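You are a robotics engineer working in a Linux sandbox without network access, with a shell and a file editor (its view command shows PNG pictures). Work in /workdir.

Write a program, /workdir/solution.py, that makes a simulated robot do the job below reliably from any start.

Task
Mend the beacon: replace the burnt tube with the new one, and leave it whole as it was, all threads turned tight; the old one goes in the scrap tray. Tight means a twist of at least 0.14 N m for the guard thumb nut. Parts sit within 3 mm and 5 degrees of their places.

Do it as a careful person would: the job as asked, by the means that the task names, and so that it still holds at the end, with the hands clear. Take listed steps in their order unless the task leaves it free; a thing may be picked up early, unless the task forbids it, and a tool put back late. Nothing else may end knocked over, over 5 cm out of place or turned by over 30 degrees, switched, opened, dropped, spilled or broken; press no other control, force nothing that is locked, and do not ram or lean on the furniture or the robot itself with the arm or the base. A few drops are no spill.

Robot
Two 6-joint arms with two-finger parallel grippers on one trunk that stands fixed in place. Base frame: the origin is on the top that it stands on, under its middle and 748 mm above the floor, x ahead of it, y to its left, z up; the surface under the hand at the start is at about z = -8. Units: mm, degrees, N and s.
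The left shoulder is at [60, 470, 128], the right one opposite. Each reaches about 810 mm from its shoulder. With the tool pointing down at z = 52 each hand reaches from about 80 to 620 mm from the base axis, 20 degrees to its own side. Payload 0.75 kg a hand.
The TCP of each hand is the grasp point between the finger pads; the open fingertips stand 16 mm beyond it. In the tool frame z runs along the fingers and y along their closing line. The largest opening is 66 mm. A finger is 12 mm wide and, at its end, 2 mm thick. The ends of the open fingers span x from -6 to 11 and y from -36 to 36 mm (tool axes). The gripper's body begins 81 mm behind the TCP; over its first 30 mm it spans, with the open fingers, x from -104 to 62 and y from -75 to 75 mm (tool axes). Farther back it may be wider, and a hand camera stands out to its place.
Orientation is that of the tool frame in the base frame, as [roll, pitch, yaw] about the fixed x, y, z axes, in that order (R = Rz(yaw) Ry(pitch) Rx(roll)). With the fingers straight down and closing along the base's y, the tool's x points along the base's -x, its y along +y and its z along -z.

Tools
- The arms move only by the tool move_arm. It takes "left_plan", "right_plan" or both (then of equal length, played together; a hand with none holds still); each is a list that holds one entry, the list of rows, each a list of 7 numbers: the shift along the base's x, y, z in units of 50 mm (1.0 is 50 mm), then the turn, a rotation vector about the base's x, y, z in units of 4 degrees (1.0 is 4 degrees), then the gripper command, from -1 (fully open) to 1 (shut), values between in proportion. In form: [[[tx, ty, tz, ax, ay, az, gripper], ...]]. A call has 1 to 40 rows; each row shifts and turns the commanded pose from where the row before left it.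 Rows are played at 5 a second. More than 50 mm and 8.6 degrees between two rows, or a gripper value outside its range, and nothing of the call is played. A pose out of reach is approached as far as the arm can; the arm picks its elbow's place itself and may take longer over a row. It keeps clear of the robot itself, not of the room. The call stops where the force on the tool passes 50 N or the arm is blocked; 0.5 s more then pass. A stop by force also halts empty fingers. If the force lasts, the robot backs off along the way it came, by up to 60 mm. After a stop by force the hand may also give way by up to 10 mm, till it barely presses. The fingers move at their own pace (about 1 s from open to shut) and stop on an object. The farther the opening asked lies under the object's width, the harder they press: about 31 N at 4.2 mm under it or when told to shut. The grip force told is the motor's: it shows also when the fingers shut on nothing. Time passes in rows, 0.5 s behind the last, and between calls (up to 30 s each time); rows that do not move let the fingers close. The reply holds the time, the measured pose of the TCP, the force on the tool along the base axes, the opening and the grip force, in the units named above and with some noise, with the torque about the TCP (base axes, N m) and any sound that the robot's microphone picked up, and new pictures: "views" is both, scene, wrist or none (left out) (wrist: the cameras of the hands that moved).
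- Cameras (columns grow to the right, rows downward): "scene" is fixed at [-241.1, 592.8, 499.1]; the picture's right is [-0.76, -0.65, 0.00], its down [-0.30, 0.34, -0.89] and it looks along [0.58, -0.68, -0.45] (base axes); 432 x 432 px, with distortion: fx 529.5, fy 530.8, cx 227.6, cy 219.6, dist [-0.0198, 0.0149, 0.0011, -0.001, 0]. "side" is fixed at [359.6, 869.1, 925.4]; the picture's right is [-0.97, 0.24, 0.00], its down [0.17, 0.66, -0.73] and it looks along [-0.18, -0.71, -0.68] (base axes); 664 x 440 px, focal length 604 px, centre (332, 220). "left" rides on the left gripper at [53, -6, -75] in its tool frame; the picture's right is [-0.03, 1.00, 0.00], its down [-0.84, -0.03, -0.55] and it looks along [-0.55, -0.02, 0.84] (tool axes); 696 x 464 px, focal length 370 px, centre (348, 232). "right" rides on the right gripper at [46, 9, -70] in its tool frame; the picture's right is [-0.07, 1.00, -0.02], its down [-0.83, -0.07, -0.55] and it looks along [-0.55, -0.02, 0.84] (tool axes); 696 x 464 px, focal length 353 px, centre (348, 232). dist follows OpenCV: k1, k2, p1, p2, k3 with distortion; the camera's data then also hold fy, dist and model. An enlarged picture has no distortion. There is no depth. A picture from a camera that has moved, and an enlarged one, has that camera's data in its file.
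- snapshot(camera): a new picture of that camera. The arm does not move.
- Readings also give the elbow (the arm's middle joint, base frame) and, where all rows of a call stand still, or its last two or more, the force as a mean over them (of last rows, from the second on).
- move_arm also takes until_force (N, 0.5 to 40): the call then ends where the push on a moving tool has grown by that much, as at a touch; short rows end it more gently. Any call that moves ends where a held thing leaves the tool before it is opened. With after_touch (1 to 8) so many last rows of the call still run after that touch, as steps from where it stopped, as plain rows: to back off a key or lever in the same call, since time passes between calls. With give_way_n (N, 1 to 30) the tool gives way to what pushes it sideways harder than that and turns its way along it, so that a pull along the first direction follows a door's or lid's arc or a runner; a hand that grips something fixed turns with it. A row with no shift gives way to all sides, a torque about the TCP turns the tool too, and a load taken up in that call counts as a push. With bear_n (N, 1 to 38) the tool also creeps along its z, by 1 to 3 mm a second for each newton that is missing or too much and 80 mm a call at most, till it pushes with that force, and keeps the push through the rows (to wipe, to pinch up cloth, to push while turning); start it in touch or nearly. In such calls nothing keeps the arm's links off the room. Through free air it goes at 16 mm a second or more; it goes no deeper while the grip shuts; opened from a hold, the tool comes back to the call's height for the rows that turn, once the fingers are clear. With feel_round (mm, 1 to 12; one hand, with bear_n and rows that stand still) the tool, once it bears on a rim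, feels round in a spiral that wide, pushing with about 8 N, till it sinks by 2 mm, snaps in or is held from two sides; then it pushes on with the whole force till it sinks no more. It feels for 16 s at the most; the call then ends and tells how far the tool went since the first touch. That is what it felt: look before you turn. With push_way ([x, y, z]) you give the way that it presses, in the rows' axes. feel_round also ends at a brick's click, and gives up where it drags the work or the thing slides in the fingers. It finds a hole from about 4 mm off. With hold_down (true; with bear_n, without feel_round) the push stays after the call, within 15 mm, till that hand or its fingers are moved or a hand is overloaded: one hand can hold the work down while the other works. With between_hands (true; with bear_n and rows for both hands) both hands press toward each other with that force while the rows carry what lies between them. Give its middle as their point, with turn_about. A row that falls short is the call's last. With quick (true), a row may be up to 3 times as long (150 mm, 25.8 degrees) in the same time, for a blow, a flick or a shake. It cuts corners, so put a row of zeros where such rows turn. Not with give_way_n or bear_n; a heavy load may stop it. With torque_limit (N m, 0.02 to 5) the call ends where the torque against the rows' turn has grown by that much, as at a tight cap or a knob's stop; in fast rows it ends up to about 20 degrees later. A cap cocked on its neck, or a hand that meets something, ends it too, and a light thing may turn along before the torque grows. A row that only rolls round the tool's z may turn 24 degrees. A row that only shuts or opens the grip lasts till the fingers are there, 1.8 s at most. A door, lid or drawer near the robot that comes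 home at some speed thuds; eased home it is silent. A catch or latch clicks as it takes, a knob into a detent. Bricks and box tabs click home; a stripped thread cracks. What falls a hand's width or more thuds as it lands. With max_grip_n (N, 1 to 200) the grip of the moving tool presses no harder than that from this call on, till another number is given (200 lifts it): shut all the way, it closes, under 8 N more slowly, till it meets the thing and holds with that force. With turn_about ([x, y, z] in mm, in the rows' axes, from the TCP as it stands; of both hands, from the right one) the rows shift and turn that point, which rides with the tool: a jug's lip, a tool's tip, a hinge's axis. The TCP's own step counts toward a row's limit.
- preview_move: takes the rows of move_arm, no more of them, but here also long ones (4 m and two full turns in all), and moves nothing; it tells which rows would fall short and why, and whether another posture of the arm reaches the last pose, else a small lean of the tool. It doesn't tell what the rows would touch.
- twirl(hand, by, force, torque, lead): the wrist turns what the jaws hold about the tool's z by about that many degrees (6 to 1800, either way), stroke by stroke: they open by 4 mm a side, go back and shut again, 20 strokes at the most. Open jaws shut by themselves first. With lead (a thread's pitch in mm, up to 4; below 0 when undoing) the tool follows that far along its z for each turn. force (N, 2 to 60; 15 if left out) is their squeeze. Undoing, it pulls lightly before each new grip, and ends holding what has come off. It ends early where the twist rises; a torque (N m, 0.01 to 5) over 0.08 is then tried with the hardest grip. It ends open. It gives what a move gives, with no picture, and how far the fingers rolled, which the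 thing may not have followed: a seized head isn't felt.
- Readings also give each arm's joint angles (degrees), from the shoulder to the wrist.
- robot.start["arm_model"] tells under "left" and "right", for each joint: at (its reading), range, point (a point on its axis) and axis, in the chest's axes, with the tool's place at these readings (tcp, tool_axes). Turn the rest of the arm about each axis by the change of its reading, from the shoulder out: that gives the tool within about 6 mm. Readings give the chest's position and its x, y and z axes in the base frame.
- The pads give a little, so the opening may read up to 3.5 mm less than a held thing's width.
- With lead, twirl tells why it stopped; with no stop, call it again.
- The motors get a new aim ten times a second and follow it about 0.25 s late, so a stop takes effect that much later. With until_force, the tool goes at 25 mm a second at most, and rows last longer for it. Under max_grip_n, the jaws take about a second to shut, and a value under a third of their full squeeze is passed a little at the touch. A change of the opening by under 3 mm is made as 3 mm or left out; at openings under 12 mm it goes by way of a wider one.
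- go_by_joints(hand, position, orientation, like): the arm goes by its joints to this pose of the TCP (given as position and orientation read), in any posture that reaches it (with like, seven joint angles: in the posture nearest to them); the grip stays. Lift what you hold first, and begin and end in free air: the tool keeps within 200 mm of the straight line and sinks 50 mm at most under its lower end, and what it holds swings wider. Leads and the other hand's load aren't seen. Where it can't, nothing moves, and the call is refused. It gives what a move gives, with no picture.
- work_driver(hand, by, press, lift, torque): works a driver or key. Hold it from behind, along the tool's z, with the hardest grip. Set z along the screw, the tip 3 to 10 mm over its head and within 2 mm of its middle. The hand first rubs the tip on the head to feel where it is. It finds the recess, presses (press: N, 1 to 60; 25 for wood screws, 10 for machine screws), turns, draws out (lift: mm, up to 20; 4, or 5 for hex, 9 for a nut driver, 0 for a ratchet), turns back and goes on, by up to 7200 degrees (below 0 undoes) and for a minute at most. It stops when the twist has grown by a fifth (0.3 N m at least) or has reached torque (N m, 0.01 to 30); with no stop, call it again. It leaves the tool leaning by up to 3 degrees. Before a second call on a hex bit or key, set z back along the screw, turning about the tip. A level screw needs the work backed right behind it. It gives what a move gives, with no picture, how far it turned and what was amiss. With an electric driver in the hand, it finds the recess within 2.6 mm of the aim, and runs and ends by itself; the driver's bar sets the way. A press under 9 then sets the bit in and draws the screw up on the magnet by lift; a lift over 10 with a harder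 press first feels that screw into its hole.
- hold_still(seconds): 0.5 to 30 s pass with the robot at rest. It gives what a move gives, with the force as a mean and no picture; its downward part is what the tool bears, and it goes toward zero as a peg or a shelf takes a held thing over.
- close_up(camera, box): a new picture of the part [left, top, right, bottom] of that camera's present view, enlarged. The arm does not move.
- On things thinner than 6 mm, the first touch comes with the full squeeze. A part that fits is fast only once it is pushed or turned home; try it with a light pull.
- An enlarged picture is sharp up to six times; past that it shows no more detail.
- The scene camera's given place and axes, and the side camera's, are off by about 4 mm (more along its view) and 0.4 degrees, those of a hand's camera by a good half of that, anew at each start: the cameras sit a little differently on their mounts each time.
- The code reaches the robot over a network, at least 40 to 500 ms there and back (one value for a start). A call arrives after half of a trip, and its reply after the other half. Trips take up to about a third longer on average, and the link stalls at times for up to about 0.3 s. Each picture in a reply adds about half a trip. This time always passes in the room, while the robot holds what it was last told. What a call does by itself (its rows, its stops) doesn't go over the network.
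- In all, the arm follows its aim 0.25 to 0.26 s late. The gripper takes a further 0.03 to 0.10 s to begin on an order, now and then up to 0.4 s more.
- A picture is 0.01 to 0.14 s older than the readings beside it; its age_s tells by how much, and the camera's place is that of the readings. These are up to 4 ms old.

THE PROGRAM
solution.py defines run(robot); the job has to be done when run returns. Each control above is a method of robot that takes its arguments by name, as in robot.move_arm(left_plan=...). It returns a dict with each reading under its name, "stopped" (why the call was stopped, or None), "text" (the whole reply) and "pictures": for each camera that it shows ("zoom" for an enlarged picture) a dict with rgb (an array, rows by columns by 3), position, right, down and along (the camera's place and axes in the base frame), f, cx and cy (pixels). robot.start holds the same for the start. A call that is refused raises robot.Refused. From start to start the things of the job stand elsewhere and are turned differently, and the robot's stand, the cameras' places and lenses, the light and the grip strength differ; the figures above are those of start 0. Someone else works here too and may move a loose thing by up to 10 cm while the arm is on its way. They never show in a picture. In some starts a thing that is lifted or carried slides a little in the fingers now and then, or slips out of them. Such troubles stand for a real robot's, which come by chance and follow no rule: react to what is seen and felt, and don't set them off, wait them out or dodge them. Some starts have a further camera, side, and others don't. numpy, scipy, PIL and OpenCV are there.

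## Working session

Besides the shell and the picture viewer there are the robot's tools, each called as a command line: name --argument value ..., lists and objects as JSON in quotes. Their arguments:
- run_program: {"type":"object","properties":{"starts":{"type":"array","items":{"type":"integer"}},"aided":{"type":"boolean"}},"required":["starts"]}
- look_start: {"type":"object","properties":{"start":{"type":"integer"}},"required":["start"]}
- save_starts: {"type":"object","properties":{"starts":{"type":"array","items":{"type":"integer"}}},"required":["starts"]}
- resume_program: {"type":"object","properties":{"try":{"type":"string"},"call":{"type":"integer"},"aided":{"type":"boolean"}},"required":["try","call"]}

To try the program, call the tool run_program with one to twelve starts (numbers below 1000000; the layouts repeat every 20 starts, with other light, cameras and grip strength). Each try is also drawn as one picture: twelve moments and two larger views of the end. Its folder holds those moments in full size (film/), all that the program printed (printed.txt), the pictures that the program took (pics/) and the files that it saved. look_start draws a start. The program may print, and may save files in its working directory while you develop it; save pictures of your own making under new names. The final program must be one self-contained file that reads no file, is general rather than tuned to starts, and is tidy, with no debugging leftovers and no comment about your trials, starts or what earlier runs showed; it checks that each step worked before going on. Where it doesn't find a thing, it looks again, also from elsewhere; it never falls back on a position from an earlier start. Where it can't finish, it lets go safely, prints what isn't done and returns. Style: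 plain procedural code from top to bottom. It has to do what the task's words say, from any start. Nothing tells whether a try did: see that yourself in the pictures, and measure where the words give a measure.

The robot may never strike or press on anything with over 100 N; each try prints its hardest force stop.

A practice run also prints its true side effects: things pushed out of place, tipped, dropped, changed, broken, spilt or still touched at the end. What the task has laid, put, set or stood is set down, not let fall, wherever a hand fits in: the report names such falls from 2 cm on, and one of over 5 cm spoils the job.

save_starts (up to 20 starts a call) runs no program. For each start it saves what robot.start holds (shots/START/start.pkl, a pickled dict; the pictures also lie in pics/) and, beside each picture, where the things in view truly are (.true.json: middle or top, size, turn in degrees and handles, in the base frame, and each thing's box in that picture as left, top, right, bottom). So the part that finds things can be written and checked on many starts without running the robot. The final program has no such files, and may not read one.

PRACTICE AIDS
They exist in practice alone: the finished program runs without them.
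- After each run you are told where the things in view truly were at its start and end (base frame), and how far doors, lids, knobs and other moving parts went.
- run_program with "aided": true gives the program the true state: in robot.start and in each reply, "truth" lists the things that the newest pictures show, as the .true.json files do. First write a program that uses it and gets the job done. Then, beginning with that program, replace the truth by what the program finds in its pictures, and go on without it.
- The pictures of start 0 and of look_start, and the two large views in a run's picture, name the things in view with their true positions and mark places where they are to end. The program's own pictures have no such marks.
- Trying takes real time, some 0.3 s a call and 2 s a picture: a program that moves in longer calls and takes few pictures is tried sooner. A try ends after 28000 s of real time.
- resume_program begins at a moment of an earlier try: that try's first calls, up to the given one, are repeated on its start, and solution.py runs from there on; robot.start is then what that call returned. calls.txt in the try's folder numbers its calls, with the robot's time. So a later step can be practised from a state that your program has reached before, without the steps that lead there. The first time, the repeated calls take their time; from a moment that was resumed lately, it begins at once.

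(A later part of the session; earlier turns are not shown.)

```bash
cd /workdir && cat src/p5*
```

```text
# ------------------------------------------------------------ holding parts

# For each part: the fingertips' height on it, its width there, the squeeze.
GRIPS = {"guard": (79.5, 22.7, 25), "dome": (46, 54.3, 15), "lens": (36, 46.3, 15),
         "ring": (4, 40.3, 15), "nut": (3, 20.7, 20), "tube": (7, 23.7, 20)}


def holds(hand, kind):
    return -4.5 < opening(hand) - GRIPS[kind][1] * S["size"] < 2.5


def gap_for(kind):
    return min(66, GRIPS[kind][1] * S["size"] + (9 if kind == "nut" else 14))


def waist_of(t):
    """The point of a part that comes between the pads."""
    return UP * (GRIPS[t["kind"]][0] + 5)


def carried(hand):
    """The thing in a hand, where it is now."""
    (p, R), t = pose(hand), S["held"][hand]
    return dict(t, p=p + R @ t["p"], R=R @ t["R"])


def note_hold(hand, t, hand_pose=None):
    p, R = hand_pose or pose(hand)
    S["held"][hand] = dict(t, p=R.T @ (t["p"] - p), R=R.T @ t["R"])


def begin_hold(hand, name, t, hand_pose=None):
    """The fingers have taken a round thing and brought its axis into the plane between them."""
    S["things"].pop(name, None)
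    note_hold(hand, dict(t, name=name), hand_pose)
    t = S["held"][hand]
    axis, waist = t["R"][:, 2], waist_of(t)
    gripped = to_world(t, waist) * [1, 0, 1]
    t["R"] = turn(np.degrees(np.cross(axis, unit(axis * [1, 0, 1])))) @ t["R"]
    t["p"] = t["p"] + gripped - to_world(t, waist)


def watch_hold(hand):
    """Break off if the fingers have lost their part, and note where that was."""
    if hand in S["held"] and opening(hand) < 0.6 * GRIPS[S["held"][hand]["kind"]][1]:
        t = carried(hand)
        del S["held"][hand]
        S["things"][t["name"]] = resting(t["kind"], t["p"])[0][0]
        raise Slipped


def measure_hold(hand, view, keyed=False):
    """See how the part lies in the fingers now; keyed: also where its stripe is."""
    t = carried(hand)
    swivel = 3 * (t["kind"] == "guard")
    seen = fit([view], t, [2, 2, 2, 0.5, 0.5, swivel])
    if seen["match"] < 0.8:
        waist, R = to_world(t, waist_of(t)), pose(hand)[1]
        tips = [turn(R[:, 1] * angle) for angle in range(-12, 13, 4)]
        guesses = [dict(t, p=waist + tip @ (t["p"] - waist), R=tip @ t["R"]) for tip in tips]
        slid = search(view, guesses, [5, 5, 6], [2, 2, 2, 2, 2, swivel], [view["fingers"]], 8)
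        seen = slid if slid["match"] > seen["match"] + 0.15 else seen
    if seen["match"] > 0.35:
        note_hold(hand, keyed and by_stripe(view, seen) or seen)


def pose_to_put(hand, goal):
    """The hand's pose that brings what it holds to a goal."""
    R = goal["R"] @ S["held"][hand]["R"].T
    return goal["p"] - R @ S["held"][hand]["p"], R


def levels_along(hand, heights, route):
    """How high the TCP has to be, point by point along a route of poses, to clear what is below."""
    points = np.vstack([hand_points(0, np.eye(3), opening(hand)), TIP])
    if hand in S["held"]:
        points = np.vstack([points, body(S["held"][hand])])
    corners, levels = [np.r_[p, joints_for(hand, p, R)] for p, R in route], []
    for stop in np.linspace(corners[:-1], corners[1:], 24 // (len(route) - 1)).reshape(-1, 9):
        around = points @ chain(hand, stop[3:])[1].T
        levels.append((heights[tuple(cells(stop[:3] + around).T)] - around[:, 2]).max() + table_height() + 10)
    return np.array(levels)


def plan_route(hand, p, R):
    """The stages of a way to a pose: no higher than it takes, and round what is too tall."""
    heights, highest = ndimage.maximum_filter(height_map(), 5), table_height() + 240
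    start = pose(hand)
    halfway = chain(hand, (joints(hand) + joints_for(hand, p, R)) / 2)[1]
    best = (np.inf, None, None)
    for aside in (0, 60, -60, 130, -130):
        corner = (start[0] + p) / 2 + unit(np.cross(p - start[0], UP)) * aside, halfway
        route = [start, corner, (p, R)] if aside else [start, (p, R)]
        cost = 2 + strain(hand, *corner) if aside else 0
        if cost < best[0]:
            levels = levels_along(hand, heights, route)
            best = min(best, (cost + (levels > highest).sum(), route, levels), key=lambda way: way[0])
    level = max(min(start[0][2], p[2]), min(best[2].max(), highest))
    stages = [(np.r_[at[:2], level], turned) for at, turned in best[1]]
    return stages[int(level < start[0][2] + 3):len(stages) - (level < p[2] + 3)] + [(p, R)]


def pose_to_take(t):
    """The hand's pose on an upright part, with the camera on the part's -y side."""
    R = t["R"] @ down(-90)
    return to_world(t, UP * GRIPS[t["kind"]][0]) - R @ TIP, R


def travel(hand, p, R):
    """Go to a pose. On meeting something, go back and try once more, slowly and from higher up."""
    step = 12 if crowding(S["fixed"], p, R, opening(hand)) > 10 else 30
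    for _ in range(2):
        for stage in plan_route(hand, p, R):
            before = pose(hand)
            stopped = move(hand, *stage, step)
            if "left the tool" in stopped:
                stopped = move(hand, *stage, step)
            if collided(stopped):
                break
            mend_aim(hand, lead_of(hand))
        else:
            return
        step = 10
        move(hand, *before, step)
        rise(hand, 50)
    raise RuntimeError("an arm met something on its way")


def go_home(hand):
    if norm(pose(hand)[0] - HOME[hand]) > 30:
        travel(hand, HOME[hand], down(180))


def take_turn(hand, width):
    """Clear the table's middle for one hand, and open it."""
    go_home("right" if hand == "left" else "left")
    if S["width"][hand] != width:
        grip(hand, width)


def close_on(hand, name, t, p, R):
    """Go down to a thing and grip it; tell whether the fingers have it."""
    above = (pose(hand)[0] - p) @ UP
    settle(hand, p + UP * above, R, 2, 3)
    lower(hand, p + UP * 8, R, 12)
    short = lower(hand, p, R)
    if short < 5:
        settle(hand, p + UP * short, R, 1.2, 3)
        grip(hand, 0, GRIPS[t["kind"]][2])
        if holds(hand, t["kind"]):
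            begin_hold(hand, name, t)
            return True
    let_go(hand, t)
    return False


def let_go(hand, t):
    """Open the fingers round a thing and rise clear of it."""
    S["held"].pop(hand, None)
    ease(hand)
    grip(hand, gap_for(t["kind"]))
    p, R = pose(hand)
    move(hand, p + UP * 12, R, 6)
    move(hand, np.r_[p[:2], body(t)[:, 2].max() + 45], R)


def free_room(heights, top):
    """For each cell: its distance from all that a part of some height has to keep off, and how hemmed in it is."""
    brink = distance_from(~S["top"] & (GRID[..., 0] < 30)) < 40
    room = distance_from((heights > 0) | brink | (S["ceiling"] < top + 15))
    by_tall = 110 - distance_from(height_map(but=S["things"]) > 100)
    return room, by_tall.clip(0) + 0.6 * (GRID[..., 0] - 300).clip(0)


def parking_place(hand):
    """A clear place for the part in a hand, near the beacon and out of the hands' way."""
    heights, kind = height_map(), S["held"][hand]["kind"]
    top = body(thing(kind, np.zeros(3), np.eye(3)))[:, 2].max()
    by_tube = norm(GRID - S["things"].get("new tube", S["base"])["p"]) < 0.7 * top
    room, hemmed = free_room(heights + by_tube, top)
    spare = room - GRIPS[kind][1] / 2 - 30 * (kind == "guard")
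    cost = norm(GRID - S["base"]["p"]) - 4 * np.minimum(spare, 35) + 1e4 * (spare < 12) + 1.5 * hemmed
    cost += 0.5 * abs(norm((GRID - SHOULDER[hand])[..., :2]) - 370)
    best = (np.inf, None)
    for i in np.argsort(cost[::3, ::3], axis=None)[:250]:
        place, spent = GRID[::3, ::3].reshape(-1, 3)[i] + UP * table_height(), cost[::3, ::3].flat[i]
        for yaw in (0, 30, -30, 60, -60, 90, -90) if spent < best[0] else ():
            t = thing(kind, place, yawed(heading(carried(hand)["R"][:, 0]) + yaw))
            p, R = pose_to_put(hand, t)
            trouble = hardship(hand, heights, p, R, gap_for(kind)) + strain(hand, p + UP * 70, R)
            trouble += max(0, 15 - room[tuple(cells(body(t)).T)].min())
            best = min(best, (spent + 50 * trouble + 0.3 * abs(yaw), t), key=lambda pair: pair[0])
    return best[1]


def set_down(hand, goal):
    """Stand what the hand holds on the table."""
    p, R = pose_to_put(hand, goal)
    travel(hand, p + UP * 22, R)
    measure_hold(hand, look(hand))
    p, R = pose_to_put(hand, goal)
    lower(hand, p + UP * 6, R, 8)
    lower(hand, p - UP * 2, R, 2.5)
    t = carried(hand)
    S["things"][t["name"]] = dict(goal, p=np.r_[t["p"][:2], goal["p"][2]])
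    let_go(hand, t)


# ------------------------------------------------------------ finding things

# How a part can rest on the table: its tilt, the height of its origin, and how much a match with that counts.
RESTS = {"tube": ((0, 11.3, 1), (103, 20.1, 1), (37, 12, 1)),
         "guard": ((0, 0, 1), (112.7, 49.4, 0.8), (102, 38.6, 0.8)),
         "dome": ((0, 0, 1), (95.7, 33.2, 0.8)),
         "lens": ((0, 0, 1), (90, 23.15, 0.8)),
         "ring": ((0, 0, 1), (87, 19.6, 0.8), (180, 15, 0.8)),
         "nut": ((0, 0, 1), (90, 10.35, 1), (60, 6.5, 0.85), (180, 13.3, 1.25))}
LEAST_MATCH = {**dict.fromkeys(RESTS, 0.55), "tube": 0.5, "lens": 0.5, "nut": 0.5}


def set_fitted(parts):
    S["fitted"] = parts
    S["base"] = S["things"]["base"] = dict(S["base"], shape=assembly(parts))


def follow_base(view, others=(), span=15):
    """Bring the base's place up to date; tell whether the view shows it."""
    others = [*others, *map(carried, S["held"])]
    sigma = [3, 3, 0.7 if view["hand"] == S["main"] else 3, 0, 0, 3]
    guess = dict(S["base"], p=np.r_[S["base"]["p"][:2], S["level"]])
    t = fit([view], guess, sigma, others)
    if t["match"] < 0.7:
        turns = 6 * np.arange(-(span // 9), span // 9 + 1)
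        elsewhere = search(view, spun(guess, turns), [span, span, 0], sigma, others)
        t = elsewhere if elsewhere["match"] > t["match"] + 0.1 else t
    block, rest = dict(t, shape=([BLOCK], [])), dict(t, shape=(t["shape"][0][1:], []))
    rim = fit([view], block, [1, 1, 3, 0, 0, 1], [rest, *others], (5, 3, 2, 2))
    seen = t["match"] > 0.5 or t["match"] > 0.3 and t["match"] + rim["match"] > 1.05
    if seen:
        S["base"] = S["things"]["base"] = t
    return seen


def outlooks(hand, target, distance, aside=0):
    """Poses that show a target, the easiest first."""
    heights, home = height_map(), heading(SHOULDER[hand] - target)
    found = []
    for yaw in (0, 60, -60, 120, -120):
        turns = [leaning(lean, home) @ down(home + yaw) for lean in (0, 15, -15, 30, 45)]
        poses = [(facing(target, R, distance + more, aside), R) for more in (0, 50) for R in turns]
        costs = [strain(hand, p, R) + crowding(heights, p - UP * 10, R, 66) for p, R in poses]
        found.append((min(costs), poses[np.argmin(costs)]))
    found.sort(key=lambda pair: pair[0])
    return [outlook for cost, outlook in found if cost < found[0][0] + 3]


def find_base(hand):
    for outlook in outlooks(hand, S["base"]["p"], 340):
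        travel(hand, *outlook)
        if follow_base(look(hand), span=120):
            return
    raise RuntimeError("the beacon's base was not found")


def approach_base(hand, p, R, top=0):
    """See where the beacon is now and hover clear above it, over a pose on it; give the view."""
    before = S["base"]
    hanging = pose(hand)[0][2] - body(carried(hand))[:, 2].min() if hand in S["held"] else 16
    over = np.r_[p[:2], max(body(before)[:, 2].max(), top) + hanging + 16]
    sideways, _, ahead = (np.r_[p[:2], before["p"][2]] - over) @ R - CAMERA
    for _ in range(3):
        heights, (at, facing_R) = height_map(), along_with(before, S["base"], over, R)
        places = [at + facing_R[:, 0] * max(0, sideways + 0.36 * ahead) * share for share in (1, 0.5, 0)]
        travel(hand, min(places, key=lambda place: hardship(hand, heights, place, facing_R)), facing_R)
        view = look(hand)
        if follow_base(view):
            move(hand, *along_with(before, S["base"], over, R), 20)
            return view
        find_base(hand)
    raise RuntimeError("the beacon's base was not found")


def sight_on_beacon(hand, kind, x, grasp):
    """The part as it is seen in its seat or caught above it, or None."""
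    take_turn(hand, gap_for(kind))
    view = approach_base(hand, *grasp(seated(kind, x)), body(seated(kind, x))[:, 2].max())
    t = seated(kind, x)
    sigma = [1.5, 1.5, 1.5, 1, 1, 2 * (kind == "guard")]
    for height in [0, 3, 6] if kind == "nut" else [0]:
        seen = fit([view], raised(t, height), sigma)
        if seen["match"] > 0.6:
            return seen
    guesses = [raised(t, height) for height in np.arange(0, CATCHES[kind][0][0] + 3, 3)]
    seen = search(view, guesses, [6, 6, 0], [2, 2, 3, 3, 3, sigma[5]])
    off_stud = kind == "nut" and norm((seen["p"] - t["p"])[:2]) > 4
    return seen if seen["match"] > 0.5 and not off_stud else None


def astray(name, x):
    """Tell whether a part was last known to be well away from its seat."""
    t = S["things"].get(name)
    return bool(t) and norm((t["p"] - seated(t["kind"], x)["p"])[:2]) > 45


def resting(kind, place, over=0):
    """For each way in which a part can rest on the table, or at a height over it: guesses of it round a place."""
    ways = []
    for angle, height, _ in RESTS[kind]:
        t = thing(kind, np.r_[place[:2], table_height() + (over + height) * S["size"]], turn([angle, 0, 0]))
        guesses = spun(t, range(0, 360, 15) if angle % 180 else range(0, 180, 10) if kind == "guard" else [0])
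        ways.append([dict(u, p=u["p"] - (body(u).mean(0) - u["p"]) * [0.7, 0.7, 0]) for u in guesses])
    return ways


def merit(view, t):
    """What a sighting is worth: less where it is partly hidden, rests in an unlikely way or lacks a nut's brass."""
    weight = min(RESTS[t["kind"]], key=lambda rest: abs(rest[0] - tilt(t["R"])))[2]
    if t["kind"] == "nut":
        hue = sample(hues(view), project(view, 0.7 * body(t) + 0.3 * body(t).mean(0))) - S["table hue"][view["hand"]]
        weight *= min(1, 0.5 + np.mean(hue[:, 1] > 0.5))
    return t["match"] * shown(view, t) ** 0.3 * weight


def search_rests(view, kind, place, span, over=0):
    """For each way in which a part can rest, its best fit near a place; the likeliest first."""
    fits = [search(view, guesses, [span, span, 0], sigma_for(guesses[0])) for guesses in resting(kind, place, over)]
    return sorted(fits, key=lambda t: -merit(view, t))


def sigma_for(t):
    return [4, 4, 1.5, 3, 3, 8] if 5 < tilt(t["R"]) < 175 else [4, 4, 1.5, 0.3, 0.3, 8 * (t["kind"] == "guard")]


def table_round(view, place, radius):
    """The share of a circle that shows the bare table."""
    return sample(bare_table(view), project(view, place + hoop(radius, 0))).mean()


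def sight_tube(views):
    """The new tube: a small white thing on the bare table. Or None."""
    found = []
    for view in views:
        table, light = bare_table(view), view["image"].mean(-1)
        white = plain(view) & (light > 0.9 * (light * table).sum() / (table.sum() + 1))
        for blob in blobs(ndimage.binary_opening(white, iterations=2), 60):
< truncated lines 348-413 >
...ds, several views have to agree."""
    t, views, hints = S["things"][name], [], []
    for outlook in outlooks(hand, body(t).mean(0), {"guard": 250, "nut": 170}.get(t["kind"], 200))[:3]:
        travel(hand, *outlook)
        views.append(look(hand))
        hints += filter(None, [see(views[-1], t), *scour(views[-1], name, 0)])
        if not hints:
            return None
        fits = max(([fit([view], u, np.minimum(sigma_for(u), 2)) for view in views] for u in hints),
                   key=lambda fits: sum(map(merit, views, fits)))
        seen = best_match(fits)
        if seen["match"] > 0.8 and tilt(seen["R"]) < 10:
            break
    agreeing = [u for u in fits if u["match"] > LEAST_MATCH[t["kind"]] and norm(u["p"] - seen["p"]) < 4]
    return seen if seen["match"] > 0.7 or len(agreeing) > 1 else None


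def find(hand, name):
    """Look for a loose part where it was, then round there, then all over the table."""
    last, tried = S["things"][name], []
    take_turn(hand, 66)
    seen = look_closely(hand, name)
    for outlook in outlooks(hand, last["p"], 330)[:3] + [None]:
        if seen:
            break
        travel(hand, *outlook or (HOME[hand], down(180)))
        views = [look(hand)] if outlook else survey()
        hints = [hint for view in views for hint in scour(view, name, 150 if outlook else 600)]
        for _ in range(2 if outlook else 8):
            hints = [t for t in hints if all(norm(body(t).mean(0) - middle) > 15 for middle in tried)]
            if hints and not seen:
                S["things"][name] = max(hints, key=lambda t: t["merit"])
                tried.append(body(S["things"][name]).mean(0))
                seen = look_closely(hand, name)
        S["things"][name] = last
    if not seen:
        raise RuntimeError(f"the {name} was not found")
    if name == "guard" and seen["R"][:, 0] @ last["R"][:, 0] < 0:  # it looks the same from either side
        seen = dict(seen, R=seen["R"] @ yawed(180))
    S["things"][name] = seen
    return seen


# -------------------------------------------------------- standing parts up

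def side_grip(t, skew, camera, sideways=0):
    """The hand's pose aslant on a part. skew: between the fingers and its axis; sideways: about its axis."""
    top = heading(t["R"][:, 2])
    R = turn(t["R"][:, 2] * sideways) @ leaning(tilt(t["R"]) - skew, top) @ down(top + camera)
    along = waist_of(t) + UP * 0.2 * max(0, skew - 77 + 8 * (camera == 0)) * (skew <= 90)
    p = to_world(t, along) - R @ (TIP - [0, 0, 3.5])
    lowest = (p + R @ TIP)[2] - 5 * abs(R[2, 0])
    return p + UP * max(0, table_height() + 1.5 - lowest), R


def side_grips(name, hands):
    """Ways to take a part aslant, the best first: cost, hand, pose. The first hand is preferred."""
    t, heights, ways = S["things"][name], height_map(but=[name]), []
    gap, stood = gap_for(t["kind"]), resting(t["kind"], t["p"])[0][0]
    for skew in [(0, 17, 35), (45, 55, 70, 80, 90), (135,)][round(tilt(t["R"]) / 100)]:
        for camera in (180, 0):
            cannot_stand = crowding(0 * heights, *side_grip(stood, skew + 3, camera), gap) > 1
            for sideways in (0, 20, -20) if 10 < tilt(t["R"]) < 170 else range(0, 360, 30):
                p, R = side_grip(t, skew, camera, sideways)
                failures = sum(norm(p - at) < 20 and norm(turn_vector(R @ turned.T)) < 18 for at, turned in S["failed"])
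                awkward = 1.5 * cannot_stand + abs(tilt(t["R"]) - skew) / 100 + 1.5 * abs(R[2, 1]) + 0.3 * (camera == 0)
                for hand in hands:
                    cost = hardship(hand, heights, p, R, gap) + strain(hand, p + UP * 50, R)
                    ways.append((cost + awkward + failures ** 2 + 0.3 * (hand != hands[0]), hand, p, R))
    return sorted(ways, key=lambda way: way[0])


def pick_up(name, hands):
    """Lift a part with a slanting grip; give the hand that has it, or None."""
    t = S["things"][name]
    _, hand, p, R = side_grips(name, hands)[0]
    take_turn(hand, gap_for(t["kind"]))
    travel(hand, p + UP * (33 + GRIPS[t["kind"]][1] / 2), R)
    view = look(hand)
    seen = see(view, t) or fit([view], t, sigma_for(t))
    if seen["match"] < 0.35 or not close_on(hand, name, seen, p + to_world(seen, waist_of(t))
                                            - to_world(t, waist_of(t)), R):
        S["failed"].append((p, R))
        return None
    rise(hand, 25, 10)
    measure_hold(hand, look(hand))
    return hand


def standing_place(hand, user):
    """Where and how a hand can stand its part for the hand that will use it, or else lay it ready for that."""
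    heights, held = height_map(), S["held"][hand]
    kind, back = held["kind"], -held["R"][2]  # towards the wrist, in the part's frame
    room, hemmed = free_room(heights, 65)
    room -= norm(to_local(held, body(held))[:, :2]).max()
    cost = 0.3 * norm(GRID - S["base"]["p"]) - 4 * np.minimum(room, 50) + 1e4 * (room < 15) + hemmed
    for arm in {hand, user}:
        cost += (norm((GRID - SHOULDER[arm])[..., :2]) - 370) ** 2 / 120
    best = (np.inf, None)
    for angle, height, _ in RESTS[kind][:2]:
        possible = angle or back[2] > 0.51 - waist_of(held)[2] / 200
        for i in np.argsort(cost[::4, ::4], axis=None)[:100] if possible else ():
            place = GRID[::4, ::4].reshape(-1, 3)[i] + UP * (table_height() + height * S["size"])
            spent = cost[::4, ::4].flat[i] + 50 * strain(user, place + UP * 90, down(180)) + angle
            for towards in range(0, 360, 20) if spent < best[0] else ():
                t = thing(kind, place, leaning(-angle, towards) @ yawed(towards - heading(back)))
                uses = [(hand, *pose_to_put(hand, t))] + [(user, *side_grip(t, 55, 180))] * (angle > 0)
                trouble = sum(strain(arm, p, R) + strain(arm, p + UP * 60, R) for arm, p, R in uses)
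                if spent + 50 * trouble < best[0]:
                    trouble += sum(crowding(heights, p, R, gap_for(kind)) for _, p, R in uses)
                    swing = abs(joints_for(*uses[0]) - joints(hand))[3:].sum()
                    best = min(best, (spent + 50 * trouble + 0.1 * swing, t), key=lambda pair: pair[0])
    return best[1]


def put_aside(hand):
    upright = S["held"][hand]["kind"] != "tube" and S["held"][hand]["R"][2, 2] < -0.95
    set_down(hand, parking_place(hand) if upright else standing_place(hand, hand))


def hemmed_in(hand, name):
    """Tell whether a standing part is much easier to take aslant, or with the other hand, than from above."""
    t, heights = S["things"][name], height_map(but=[name])
    effort = min(hardship(hand, heights, *pose_to_take(u), gap_for(t["kind"])) for u in spun(t, range(0, 360, 15)))
    return effort > 4 and side_grips(name, HANDS)[0][0] < effort - 3


def draw_clear(name):
    """Take a nut that has rolled against something by its ends, and draw it into the open."""
    t, heights = S["things"][name], height_map(but=[name])
    middle, room = body(t).mean(0), distance_from(heights > 0)
    turns = [down(heading(t["R"][:, 2]) + side, lean) for side in (90, -90) for lean in (0, 15, -15, 30, -30)]
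    hand, p, R = min(((hand, middle - R @ TIP, R) for hand in HANDS for R in turns),
                     key=lambda way: hardship(way[0], heights, *way[1:], gap_for("nut")))
    aside = max(hoop(50, 0, count=12), key=lambda step: room[tuple(cells(middle + step))])
    take_turn(hand, gap_for("nut"))
    travel(hand, p + UP * 40, R)
    lower(hand, p, R, 8)
    grip(hand, 0, GRIPS["nut"][2])
    move(hand, p + aside + UP, R, 10)
    S["things"][name] = dict(t, p=t["p"] + aside)
    let_go(hand, t)


def stand_up(user, name):
    """Find a loose part and have it stand where a hand can take it from above."""
    hands = sorted(HANDS, key=lambda hand: hand != user)
    for _ in range(10):
        upright = tilt(S["things"][name]["R"]) < 10
        t = find(user if upright else side_grips(name, hands)[0][1], name)
        if tilt(t["R"]) < 10 and not hemmed_in(user, name):
            return t
        if t["kind"] == "nut" and side_grips(name, hands)[0][0] > 10:
            draw_clear(name)
            continue
        try:
            hand = pick_up(name, hands)
            if hand:
                set_down(hand, standing_place(hand, user))
        except Slipped:
            continue
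    raise RuntimeError(f"the {name} could not be stood up")


# ------------------------------------------------ taking off and putting on

# The heights over its seat at which a part can catch on its way down, and at which it is past that.
CATCHES = {"guard": [(68, 50), (16.7, 0)], "dome": [(60, 45), (3.9, 0)], "lens": [(50, 40), (18, 0)],
           "ring": [(47, 38), (16, 0)], "nut": [(14.5, 6.6)], "tube": [(11.3, 7)]}


def take(hand, name, grasp):
    """Pick up a standing part, turning the hand about it if that gives more room; tell whether that worked."""
    t, heights = S["things"][name], height_map(but=[name])
    kind, keyed = t["kind"], t["kind"] in ("tube", "guard")
    if t["p"][2] < S["level"] - 10 and hemmed_in(hand, name):
        return False
    take_turn(hand, gap_for(kind))

    def effort(yaw):
        poses = [grasp(*spun(t, [yaw]))] + [grasp(*spun(raised(seated(kind), 20), [yaw]))] * keyed
        return sum(hardship(hand, heights, p, R, gap_for(kind)) for p, R in poses) + abs(yaw) / 30

    yaw = min(range(-180, 180, 15), key=effort)
    p, R = grasp(*spun(t, [yaw]))
    travel(hand, np.r_[p[:2], body(t)[:, 2].max() + 36], R)
    seen = see(look(hand), t)
    if not seen:
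        return False
    turned, = spun(seen, [yaw])
    if not close_on(hand, name, seen if keyed else turned, *grasp(turned)):
        return False
    rise(hand, 25, 10)
    return True


def unwedge(hand, name):
    """A part that came off inside the one over it stays on the table when that is set aside."""
    outer = COVERS[COVERS.index(name) + 1]
    t = find(hand, outer)
    if take(hand, outer, pose_to_take):
        S["things"][name] = thing(name, t["p"], t["R"])
        set_down(hand, parking_place(hand))


def lift_off(hand, name, t):
    """Grip a part on the beacon and lift it clear, centred so as not to drag the next; tell whether that worked."""
    p, R = pose_to_take(dict(t, R=S["base"]["R"]))
    if not close_on(hand, name, t, p, R):
        if "match" not in t and name != "guard":  # it was neither seen nor felt
            unwedge(hand, name)
        return False
    set_fitted([part for part in S["fitted"] if part[0] != name])
    p = p + np.clip(0.7 * (S["base"]["p"] - t["p"]), -2, 2) * [1, 1, 0]
    lower(hand, p + UP * 20, R, 7, UP)
    lower(hand, p + UP * (CATCHES[name][0][0] + 12) * S["size"], R, 20, UP)
    return True


def take_off(hand, name, x=0, grasp=pose_to_take, loosen=lift_off):
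    """Take a part off the beacon and park it; if it falls on the way, pick it up again."""
    kind = name.split()[-1]
    for _ in range(6):
        try:
            t = not astray(name, x) and sight_on_beacon(hand, kind, x, grasp)
            if not t and name in S["things"]:
                set_fitted([part for part in S["fitted"] if part != (kind, x)])
                stand_up(hand, name)
                taken = take(hand, name, grasp)
            else:
                taken = loosen(hand, name, t or seated(kind, x))
            if taken:
                set_down(hand, parking_place(hand))
                S["things"][name] = see(look(hand), S["things"][name]) or find(hand, name)
                return
        except Slipped:
            grip(hand, gap_for(kind))
            rise(hand, 30)
    raise RuntimeError(f"the {name} did not come off")


def line_up(hand, kind, height, x, aside):
    """Bring a part down to just over a height above its seat; give the pose that seats it."""
    p, R = pose_to_put(hand, seated(kind, x))
    move(hand, p + UP * (height + (28 if kind == "nut" else 10)), R, 15)  # a nut would hide its stud
    view = look(hand)
    measure_hold(hand, view, kind == "tube")
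    follow_base(view, span=6)
    p, R = pose_to_put(hand, seated(kind, x))
    p = p + aside
    for attempt in range(8):  # joints at rest move in jerks, so a miss is mended by coming down anew
        move(hand, *by_wrist(hand, p + UP * (height + 10), R), 12)
        lower(hand, p + UP * (height + 2.5), R, 2.5)
        askew = turn_vector(R @ pose(hand)[1].T) * [0.3, 0.3, 1 if kind == "guard" else 0.1]
        if max(norm(miss(hand, p, R)[:2]), norm(askew)) < 0.55 + 0.05 * attempt + 0.8 * (height > 30):
            break
    return p, R


def sink(hand, p, R, height):
    """Lower a part to a height above its seat; tell whether it is then seen to be about there."""
    if lower(hand, p + UP * (height - 2), R, 2.5) > 5 and S["held"][hand]["kind"] == "nut":
        play(hand, [row(hand)] * 2, bear_n=3, feel_round=4, push_way=[0, 0, -1])
        mend_aim(hand, S["play"][hand].mean(0))
    measure_hold(hand, look(hand))
    t = carried(hand)
    return t["p"][2] < seated(t["kind"])["p"][2] + height + 2.2 and norm(miss(hand, p, R)[:2]) < 8


def seat(hand, kind, x):
    """Lower the part in the hand onto the beacon, past all that it could catch on; tell whether that worked."""
    approach_base(hand, *pose_to_put(hand, seated(kind, x)))
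    S["heard"], axis = "", S["held"][hand]["R"][:, 2]
    for catch, past in np.array(CATCHES[kind]) * S["size"]:
        for aside in [0, 0, *hoop(1.2, 0, count=4)]:
            if sink(hand, *line_up(hand, kind, catch, x, aside), past):
                break
            ease(hand)
            rise(hand, 10, 7)
            if norm(S["held"][hand]["R"][:, 2] - axis) > 0.14:  # it has swivelled between the fingers
                return False
        else:
            return False
    if kind == "tube":
        push_home(hand)
    return True


def put_on(hand, name, x=0, grasp=pose_to_take):
    """Fetch a part and set it in its seat, until it is seen to sit there."""
    kind = name.split()[-1]
    known = kind != "tube"
    for _ in range(7):
        if not known and kind == "tube":
            ready_tube()
        elif not known:
            stand_up(hand, name)
        known = False
        try:
            if not take(hand, name, grasp):
                continue
            if not seat(hand, kind, x):
                put_aside(hand)
                continue
            S["things"][name] = carried(hand)
            let_go(hand, S["things"][name])
        except Slipped:
            rise(hand, 30)
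        set_fitted(S["fitted"] + [(kind, x)])
        t = not astray(name, x) and sight_on_beacon(hand, kind, x, grasp)
        if t:
            S["things"][name], known = t, True
            off = t["p"] - seated(kind, x)["p"]
            if norm(off[:2]) < 3 and off[2] < (9 if kind == "nut" else 2.8) and tilt(t["R"]) < 5:
                del S["things"][name]
                return
        set_fitted(S["fitted"][:-1])
    raise RuntimeError(f"the {name} could not be put in its seat")
```

```bash
cd /workdir && cat src/p6* src/p7* src/p8*
```

```text
# -------------------------------------------------------------- thumb nuts

STROKE = 40  # as far as the fingers can turn beside the guard
THREAD = 5.2  # how far a nut rises from tight to free
FIRM = 0.14 + 0.12 + 0.14  # N m: the twist asked, the wrist's friction and a margin
NUTS = {"first nut": STUDS[0], "second nut": STUDS[1]}


def nut_pose(nut):
    """The hand's pose on a nut, leaning a little away from the guard."""
    outward = heading(nut["R"][:, 0] * S["stud"])
    R = leaning(4.5, outward) @ down(outward + S["camera side"])
    return to_world(nut, UP * (GRIPS["nut"][0] + 4)) - R @ [0.3, 0, 12], R


def turning_pose(nut):
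    """The fingertips keep clear of the guard's tab."""
    return nut_pose(raised(nut, 3))


def choose_stance(x):
    """Choose the hand for the nut at x, and whether its camera is to be outside or over the guard."""
    heights, efforts = height_map(but=["base"]), {}
    for side in (0, 180):
        S.update({"stud": x, "camera side": side})
        p, R = turning_pose(seated("nut", x))
        poses = [(p + UP * 50, R), (p, R @ yawed(25)), (p, R @ yawed(-25))]
        for hand in HANDS:
            wound = max(0, abs(joints_for(hand, p, R)[5]) + 25 - JOINT_HIGH[5])
            efforts[hand, side] = 3 * (hand != S["main"]) + side / 45 + wound + sum(
                hardship(hand, heights, *pair, 30) for pair in poses)
    hand, S["camera side"] = min(efforts, key=efforts.get)
    return hand


def sight_nut(hand):
    """See where the nut is on its stud now. The base's place follows it."""
    view, base = look(hand), S["base"]
    nut = search(view, [dict(S["nut"], R=base["R"])], [15, 15, 0], [3, 3, 1.5, 0, 0, 0])
    if nut["match"] < 0.45:
        raise Slipped
    stud = np.array([S["stud"], 0, 0])
    block = dict(base, p=np.r_[nut["p"][:2], base["p"][2]], shape=([solid(BLOCK["points"] - stud)], []))
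    cage = dict(base, shape=([lathe([(39, 0), (39, 75)])], []))
    block = search(view, spun(block, range(-18, 19, 3)), [0, 0, 0], [0.7, 0.7, 0.7, 0, 0, 3], [nut, cage])
    R = block["R"] if block["match"] > 0.4 else base["R"]
    S["base"] = S["things"]["base"] = dict(base, p=np.r_[nut["p"][:2], base["p"][2]] - R @ stud * S["size"], R=R)
    S["nut"] = dict(nut, R=R)


def reach_nut(hand, nut):
    """Bring the fingers down from over the guard to either side of a nut, and feel its width."""
    take_turn(hand, gap_for("nut"))
    S["nut"] = dict(nut, R=S["base"]["R"])
    p, R = turning_pose(S["nut"])
    move(hand, p + UP * 60 + unit((p - S["base"]["p"]) * [1, 1, 0]) * 8, R)
    settle(hand, p + UP * 20, R, 2, 3)
    sight_nut(hand)
    if lower(hand, *turning_pose(S["nut"]), 7) > 3:
        raise Slipped
    grip(hand, 0)
    if not holds(hand, "nut"):
        raise Slipped
    S["light grip"] = opening(hand) - 0.6
    grip(hand, gap_for("nut"))


def centre_on_nut(hand, roll):
    """Centre the open fingers on the nut, rolled."""
    take_turn(hand, gap_for("nut"))
    sight_nut(hand)
    p, R = turning_pose(S["nut"])
    settle(hand, p, R @ yawed(roll), 1.2, 3)
    ease(hand)


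def strokes(hand, way, count):
    """Quick strokes, so lightly gripped that the fingers slip before they would turn the base."""
    half = S["aim"][hand][1][:, 2] * way * STROKE / 2
    there = [row(hand, rotation=half * share, width=S["light grip"]) for share in (1, 1, 0)]
    back = [row(hand, rotation=-half * share) for share in (1, 1, 0)]
    stopped = play(hand, (there + back) * count, max_grip_n=200, quick=True, torque_limit=0.1)
    if stopped:
        centre_on_nut(hand, -way * STROKE / 2)
    return stopped


def spin(hand, way):
    """Turn the nut on (way 1) or off (way -1) until it gets no farther; give how far it has come in all."""
    heights, progress, stopped = S["nut heights"], [], ""
    centre_on_nut(hand, -way * STROKE / 2)  # heights compare well only when seen from one side
    place = S["base"]["p"]
    for _ in range(40):
        centre_on_nut(hand, -way * STROKE / 2)
        heights.append(S["nut"]["p"][2])
        gone = way * (heights[0] - heights[-1])
        progress += [gone] * (not stopped)
        span = 2 if gone > THREAD - 0.8 else 4
        stalled = len(progress) > span and gone - progress[-1 - span] < 0.2 * span
        drags_base = way > 0 and gone > THREAD - 1.7 and norm(S["base"]["p"] - place) > 4
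        if "torque" in stopped or stalled or drags_base:
            break
        place = S["base"]["p"]
        stopped = strokes(hand, way, 6)
    return gone


def wrench(hand, way, torque=0.6, start=-STROKE / 2, angle=STROKE):
    """One slow stroke, bearing down so that the base stays put; give the twist read at its end, infinite at a stop."""
    for _ in range(3):
        centre_on_nut(hand, way * start)
        grip(hand, 0)
        if -3.3 < opening(hand) - GRIPS["nut"][1] * S["size"] < 0.8:
            break
    press(hand, *pose(hand), -UP * 11)
    step = S["aim"][hand][1][:, 2] * way * 2.5
    stopped = play(hand, [row(hand, rotation=step)] * round(angle / 2.5), torque_limit=torque)
    twist = np.inf if "torque" in stopped else way * S["now"][hand + "_ft_torque"][2]
    if not stopped:
        ease(hand)
    grip(hand, gap_for("nut"))
    return twist


def tighten(hand):
    """Wrench a nut that has begun to resist until it keeps a firm twist, drags the base or lets the fingers slip."""
    before, twists = S["base"]["R"], [0]
    for start in (-STROKE / 2, 0) * 4:  # in one half of a stroke the fingers merely ride down the knurls
        twists.append(wrench(hand, 1, start=start, angle=STROKE / 2))
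        sight_nut(hand)
        if min(twists[-2:]) > FIRM or turn_vector(before @ S["base"]["R"].T)[2] > 6:
            break


def base_stayed(view, rise):
    """Tell that the base has not come up with the nut."""
    base, held, x = S["base"], [carried(view["hand"])], S["stud"]
    tipped = base["R"] @ turn([0, -np.sign(x) * np.degrees(rise / 140), 0])
    lifted = dict(base, p=base["p"] + UP * rise * 80 / 140, R=tipped)
    return search(view, spun(base, (-4, 0, 4)), [6, 6, 0], [3, 3, 0.3, 0, 0, 3], held)["match"] > max(
        0.35, search(view, [lifted], [6, 6, 0], [3, 3, 0.3, 0.3, 0.3, 3], held)["match"])


def lift_nut(hand, name):
    """Try with a light pull whether the nut comes off."""
    for way, count in ((1, 1), (-1, 2)):  # a turn back frees a nut that binds at the thread's end
        centre_on_nut(hand, -way * STROKE / 2)
        strokes(hand, way, count)
    centre_on_nut(hand, 0)
    lower(hand, *nut_pose(S["nut"]))
    grip(hand, 0, GRIPS["nut"][2])
    begin_hold(hand, name, S["nut"])
    p, R = pose(hand)
    if lower(hand, p + UP * 16, R, 4, UP) < 2 and base_stayed(look(hand), 16):
        return True
    lower(hand, p, R)
    ease(hand)
    del S["held"][hand]
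    return False


def turn_off(hand, name, nut):
    """Unscrew a nut until it rises no more and lift it off; tell whether that worked."""
    reach_nut(hand, nut)
    set_fitted([part for part in S["fitted"] if part != ("nut", S["stud"])])
    risen = 0
    for attempt in range(6):
        if risen < 2.2:
            wrench(hand, -1)
        risen = spin(hand, -1)
        if risen < 2.2 and attempt < 2:
            S["light grip"] -= 0.4
        elif lift_nut(hand, name):
            return True
    let_go(hand, S["nut"])
    return False


def turn_tight(hand, nut):
    """Run a nut down its thread and tighten it; tell whether it is down and tight."""
    reach_nut(hand, nut)
    for _ in range(6):
        run_down = spin(hand, 1) > THREAD - 1.7
        stiff = any(wrench(hand, 1, torque) > FIRM for torque in (0.24, 0.24, 0.24, 0.2, 0.17, 0.17))
        if stiff and run_down:
            tighten(hand)
            break
        if stiff:  # it is cocked
            wrench(hand, -1)
            wrench(hand, -1)
        S["light grip"] -= 0.4
    let_go(hand, S["nut"])
    return stiff and run_down


def unscrew(name):
    S["nut heights"] = []
    take_off(choose_stance(NUTS[name]), name, NUTS[name], nut_pose, turn_off)


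def screw_on(name):
    x = NUTS[name]
    for _ in range(4):
        hand = choose_stance(x)
        if name in S["things"]:
            put_on(hand, name, x, nut_pose)
            S["nut heights"] = []
        nut = sight_on_beacon(hand, "nut", x, nut_pose)
        try:
            if not nut:
                set_fitted(S["fitted"][:-1])
                S["things"][name] = resting("nut", seated("nut", x)["p"])[0][0]
            elif turn_tight(hand, nut):
                return
        except Slipped:
            let_go(hand, S["nut"])
    raise RuntimeError(f"the {name} could not be turned tight")

# --------------------------------------------------------------- the tubes

def ready_tube():
    """Have the new tube stand, and look at it from all sides until its stripe shows."""
    hand = S["main"]
    for offset in (0, 20, -20):
        t = stand_up(hand, "new tube")
        for yaw in heading(SHOULDER[hand] - t["p"]) + offset + np.array([0, 70, 140, -70, -140]):
            R = down(yaw)
            places = [t["p"] + UP * 115 + R[:, 0] * out for out in (75, 45, 15)]
            travel(hand, min(places, key=lambda p: hardship(hand, height_map(), p, R)), R)
            view = look(hand)
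            seen = see(view, t)
            if seen and by_stripe(view, seen):
                S["things"]["new tube"] = by_stripe(view, seen)
                return
    raise RuntimeError("the new tube's stripe was not found")


def pulling_pose(hand, towards):
    """The left hand astride the burnt tube or the right one on it, leaning towards a heading."""
    if hand == "left":
        R = down(towards + 180, -50)
        return S["base"]["p"] + yawed(towards)[:, 0] * 8 + UP * 3 - R @ [-1.7, 0, 16], R
    R = down(towards + 180, -42)
    return to_world(S["base"], UP * 11.5) - R @ (TIP - [0, 0, 3.5]), R


def plan_pull():
    """The headings towards which the two hands lean, nearly opposite to one another."""
    heights, costs = height_map(but=["base", "burnt tube"]), {}
    for hand in HANDS:
        for towards in range(-180, 180, 5):
            p, R = pulling_pose(hand, towards)
            q = joints_for(hand, p, R)
            off_axis = abs(wrap(2 * (towards - heading(S["base"]["R"][:, 0])))) / 2
            away = p + UP * 45 + yawed(towards)[:, 0] * (45 if hand == "right" else 10)
            costs[hand, towards] = (hardship(hand, heights, p, R, 56) + hardship(hand, heights, away, R, 56)
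                                    + 6 * abs(np.sin(np.radians(q[3:5])).prod())
                                    + 15 * (hand == "left" and 26 < off_axis < 68))  # a finger would meet a stud
    pairs = [(a, wrap(a + apart)) for a in range(-180, 180, 5) for apart in range(155, 206, 5)]
    best = min(pairs, key=lambda ab: costs["left", ab[0]] + costs["right", ab[1]] - abs(wrap(ab[0] - ab[1])) / 15)
    return dict(zip(HANDS, best))


def keep_clear(p, R, width):
    """Keep tall things from being parked where a hand will be."""
    points = hand_points(p, R, width)
    ceiling = np.full(GRID.shape[:2], 999.0)
    np.minimum.at(ceiling, tuple(cells(points).T), points[:, 2] - table_height())
    S["ceiling"] = np.minimum(S["ceiling"], ndimage.minimum_filter(ceiling, 9))


def bear_down(p, R):
    for force in (9, 18, 26):
        press("left", p + UP * min(6, miss("left", p, R)[2]), R, -UP * force)


def bear_on_base(towards):
    """Hold the base down with the left hand."""
    take_turn("left", 62 * S["size"])
    approach_base("left", *pulling_pose("left", towards), body(S["things"]["burnt tube"])[:, 2].max())
    p, R = pulling_pose("left", towards)
    settle("left", p + UP * 25, R, 2, 3)
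    follow_base(look("left"), [S["things"]["burnt tube"]])
    p, R = pulling_pose("left", towards)
    lower("left", p - UP * 3, R)
    bear_down(p, R)
    return pose("left")


def grip_burnt_tube(towards):
    """Take the burnt tube with the right hand, at whatever height it has been drawn to."""
    p, R = pulling_pose("right", towards)
    grip("right", gap_for("tube"))
    travel("right", p - R[:, 2] * 60 + UP * 45, R)
    for distance in (45, 18):
        settle("right", p - R[:, 2] * distance, R, 2, 3)
        view, others = look("right"), [fingers(*pose("left"), opening("left"))]
        follow_base(view, others + [S["things"]["burnt tube"]])
        t = best_match(fit([view], raised(seated("tube"), by), [1, 1, 1, 1, 1, 0], others) for by in (0, 3, 6, 9))
        S["things"]["burnt tube"] = t if t["match"] > 0.45 else seated("tube")
        p = pulling_pose("right", towards)[0] + S["things"]["burnt tube"]["p"] - S["base"]["p"]
    lower("right", p, R, 5, R[:, 2])
    grip("right", 0)
    return pose("right")


def tug(hold, touch, back):
    """Tug at the burnt tube from wherever it has got to, harder when it has not given; tell whether it came."""
    force, risen = 4, 0
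    for _ in range(40):
        if not holds("right", "tube"):
            break
        stopped = press("right", *pose("right"), (UP + 0.2 * back) * force, 25)
        before, risen = risen, miss("right", *hold)[2] - miss("left", *touch)[2]
        ease("right")
        if risen > 16 or stopped and "pop" in S["heard"]:
            break
        if stopped:
            bear_down(*touch)
        force = min(34, force + 3 * (risen - before < 0.6)) - 6 * bool(stopped)
    return "pop" in S["heard"] or risen > 16 and holds("right", "tube")


def pull_tube():
    """One hand holds the base down while the other pulls the burnt tube; tell whether it is out of its socket."""
    towards = plan_pull()
    S["heard"] = ""
    touch = bear_on_base(towards["left"])
    hold = grip_burnt_tube(towards["right"])
    back = yawed(towards["right"])[:, 0]
    out = tug(hold, touch, back)
    if not out:
        grip("right", 46)
    move("right", hold[0] + UP * (60 if out else 45) + back * 45, hold[1])
    ease("left")
    move("left", touch[0] + UP * 70 - back * 15, touch[1])
    go_home("left")
    if out:
        begin_hold("right", "burnt tube", S["things"]["burnt tube"], hold)
    return out or not sight_on_beacon(S["main"], "tube", 0, pose_to_take)


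def scrap_tube():
    """Pull the burnt tube and lay it in the tray, until the tray's floor shows it."""
    S["things"]["burnt tube"] = seated("tube")
    set_fitted([])
    if not any(pull_tube() for _ in range(4)):
        raise RuntimeError("the burnt tube could not be pulled")
    for _ in range(5):
        try:
            if "right" not in S["held"]:
                find("right", "burnt tube")
                if not pick_up("burnt tube", ["right"]):
                    continue
            measure_hold("right", find_tray("right")[-1])
            set_down("right", place_in_tray("right"))
        except Slipped:
            rise("right", 30)
        take_turn("right", 66)
        if tray_filled(find_tray("right")):
            S["things"].pop("burnt tube", None)
            return
    raise RuntimeError("the burnt tube is not in the tray")


def find_tray(hand):
    """Look at the tray, past either side of what the hand holds, until most of it has shown; give the views."""
    last = target = S["things"]["tray"]["p"]
    views = []
    for aside in (0, 0.42, -0.42, 0.42, -0.42, 0.42, -0.42)[hand in S["held"]:]:
        poses = outlooks(hand, target, 360, aside)
        travel(hand, *poses[len(views) // 2 % len(poses)])
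        views.append(look(hand))
        tray = sight_tray(views, last)
        if tray["match"] > 0.8:
            break
        target = tray["p"] if tray["match"] > 0.15 else last
    if tray["match"] < 0.45:
        raise RuntimeError("the scrap tray was not found")
    S["things"]["tray"] = tray
    return views


def tray_filled(views):
    """Tell whether something lies on the tray's floor: it is not red and, unlike glare, it has edges."""
    floor, signs = to_world(S["things"]["tray"], box(range(-50, 51, 2), range(-34, 35, 2), (16,))), []
    for view in views:
        pixels = project(view, floor[~hidden(view["fingers"], floor, view["C"], 4)])
        pixels = pixels[in_view(view, pixels)]
        signs.append(np.c_[sample(redness(view), pixels) < 0.5, norm(sample(edge_field(view), pixels)) > 0.3])
    signs = np.vstack(signs)
    return signs.sum(0).min() > 0.04 * len(signs)


def place_in_tray(hand):
    """How the hand can rest the tube that it holds on the tray's floor."""
    heights, back = height_map(but=["tray"]), -S["held"][hand]["R"][2]
    angle, height, _ = min(RESTS["tube"], key=lambda rest: abs(rest[0] - np.degrees(np.arccos(back[2]))))
    places = []
    for towards in range(0, 360, 15):
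        place = S["things"]["tray"]["p"] + yawed(towards) @ [15, 0, height * S["size"] + 4]
        places.append(thing("tube", place, leaning(-angle, towards) @ yawed(towards - heading(back))))

    def effort(t):
        p, R = pose_to_put(hand, t)
        swing = abs(joints_for(hand, p, R) - joints(hand))[3:].sum()
        return hardship(hand, heights, p, R, 40) + strain(hand, p + UP * 60, R) + swing / 200

    return min(places, key=effort)


def by_stripe(view, t):
    """The tube, turned so that its -y is at its red stripe; None if the view does not show that."""
    outward = hoop(1, 0, count=120)
    points = to_world(t, 11.84 * outward + UP * np.array([8, 11, 14])[:, None, None])
    pixels = project(view, points)
    visible = outward @ unit(to_local(t, view["C"]) * [1, 1, 0]) > 0.45
    visible &= in_view(view, pixels[1]) & ~hidden(view["fingers"], points[1], view["C"], 0.7)
    if visible.sum() < 12:
        return None
    red = sample(hues(view), pixels)[:, visible, 0].mean(0)
    red = np.maximum(red - np.median(red) - 0.25, 0)
    if red.sum() < 0.6:
        return None
    return dict(t, R=t["R"] @ yawed(heading(red @ outward[visible]) + 90))


def push_home(hand):
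    """Push the tube into its socket until it snaps in; if it binds, let it right itself and grip it anew."""
    for _ in range(3):
        grip(hand, 0)
        for force in range(8, 41, 4):
            snapped = "snap" in S["heard"]
            p, R = pose_to_put(hand, seated("tube"))
            if press(hand, p + UP * miss(hand, p, R)[2], R, -UP * force) or snapped:
                break
        ease(hand)
        measure_hold(hand, look(hand))
        t = dict(seated("tube"), p=carried(hand)["p"])
        if "snap" in S["heard"] or t["p"][2] < S["base"]["p"][2] + 1:
            return
        del S["held"][hand]
        grip(hand, gap_for("tube"))
        settle(hand, *pose_to_take(t))
        begin_hold(hand, "new tube", t)
    let_go(hand, t)
    raise RuntimeError("the new tube did not snap into its socket")


# ----------------------------------------------------------------- the job

def look_round():
    views = take_bearings()
    tube, tray = sight_tube(views), sight_tray(views)
    if not tube or tray["match"] < 0.45:
        views += survey(60)
        tube, tray = sight_tube(views), sight_tray(views)
    if not tube or tray["match"] < 0.2:
        raise RuntimeError("the new tube or the scrap tray was not found")
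    S["things"].update({"new tube": tube, "tray": tray})
    carve(views)
    for hand, towards in plan_pull().items():
        keep_clear(*pulling_pose(hand, towards), 56)


def make_ready(name):
    stand_up(S["main"], name)


def uncover(name):
    take_off(S["main"], name)


def refit(name):
    put_on(S["main"], name)


def job():
    steps = [("find the parts", look_round), ("stand the new tube ready", make_ready, "new tube")]
    steps += [(f"take off the {name}", unscrew, name) for name in NUTS]
    steps += [(f"take off the {name}", uncover, name) for name in COVERS[::-1]]
    steps += [("put the burnt tube in the tray", scrap_tube)]
    steps += [(f"put on the {name}", refit, name) for name in ("new tube", *COVERS)]
    steps += [(f"turn the {name} tight", screw_on, name) for name in NUTS]
    return steps


def withdraw():
    """Set down whatever is still held and take both hands away."""
    for hand in sorted(HANDS, key=lambda hand: hand not in S["held"]) if "fixed" in S else ():
        try:
            if hand in S["held"]:
                put_aside(hand)
            go_home(hand)
        except (RuntimeError, Slipped, S["robot"].Refused):
            print(f"The {hand} hand could not be put away.")


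def work(steps):
    for i, (_, step, *arguments) in enumerate(steps):
        try:
            step(*arguments)
        except (RuntimeError, S["robot"].Refused) as trouble:
            print(f"Stopped: {trouble}. Not done: " + "; ".join(left[0] for left in steps[i:]))
            break
    withdraw()


def run(robot):
    S.clear()
    S.update({"robot": robot, "now": robot.start, "size": 1.0, "things": {}, "held": {}, "heard": "", "failed": [],
              "table hue": {}, "ceiling": np.full(GRID.shape[:2], 999.0),
              "errors": {hand: np.zeros(15) for hand in HANDS},
              "play": dict.fromkeys(HANDS, PLAY), "width": dict.fromkeys(HANDS, 66),
              "fitted": [(kind, 0) for kind in ("tube", *COVERS)] + [("nut", x) for x in STUDS]})
    S["aim"] = {hand: (read_pose(hand)[0] + UP * 6, down(180)) for hand in HANDS}
    work(job())
```

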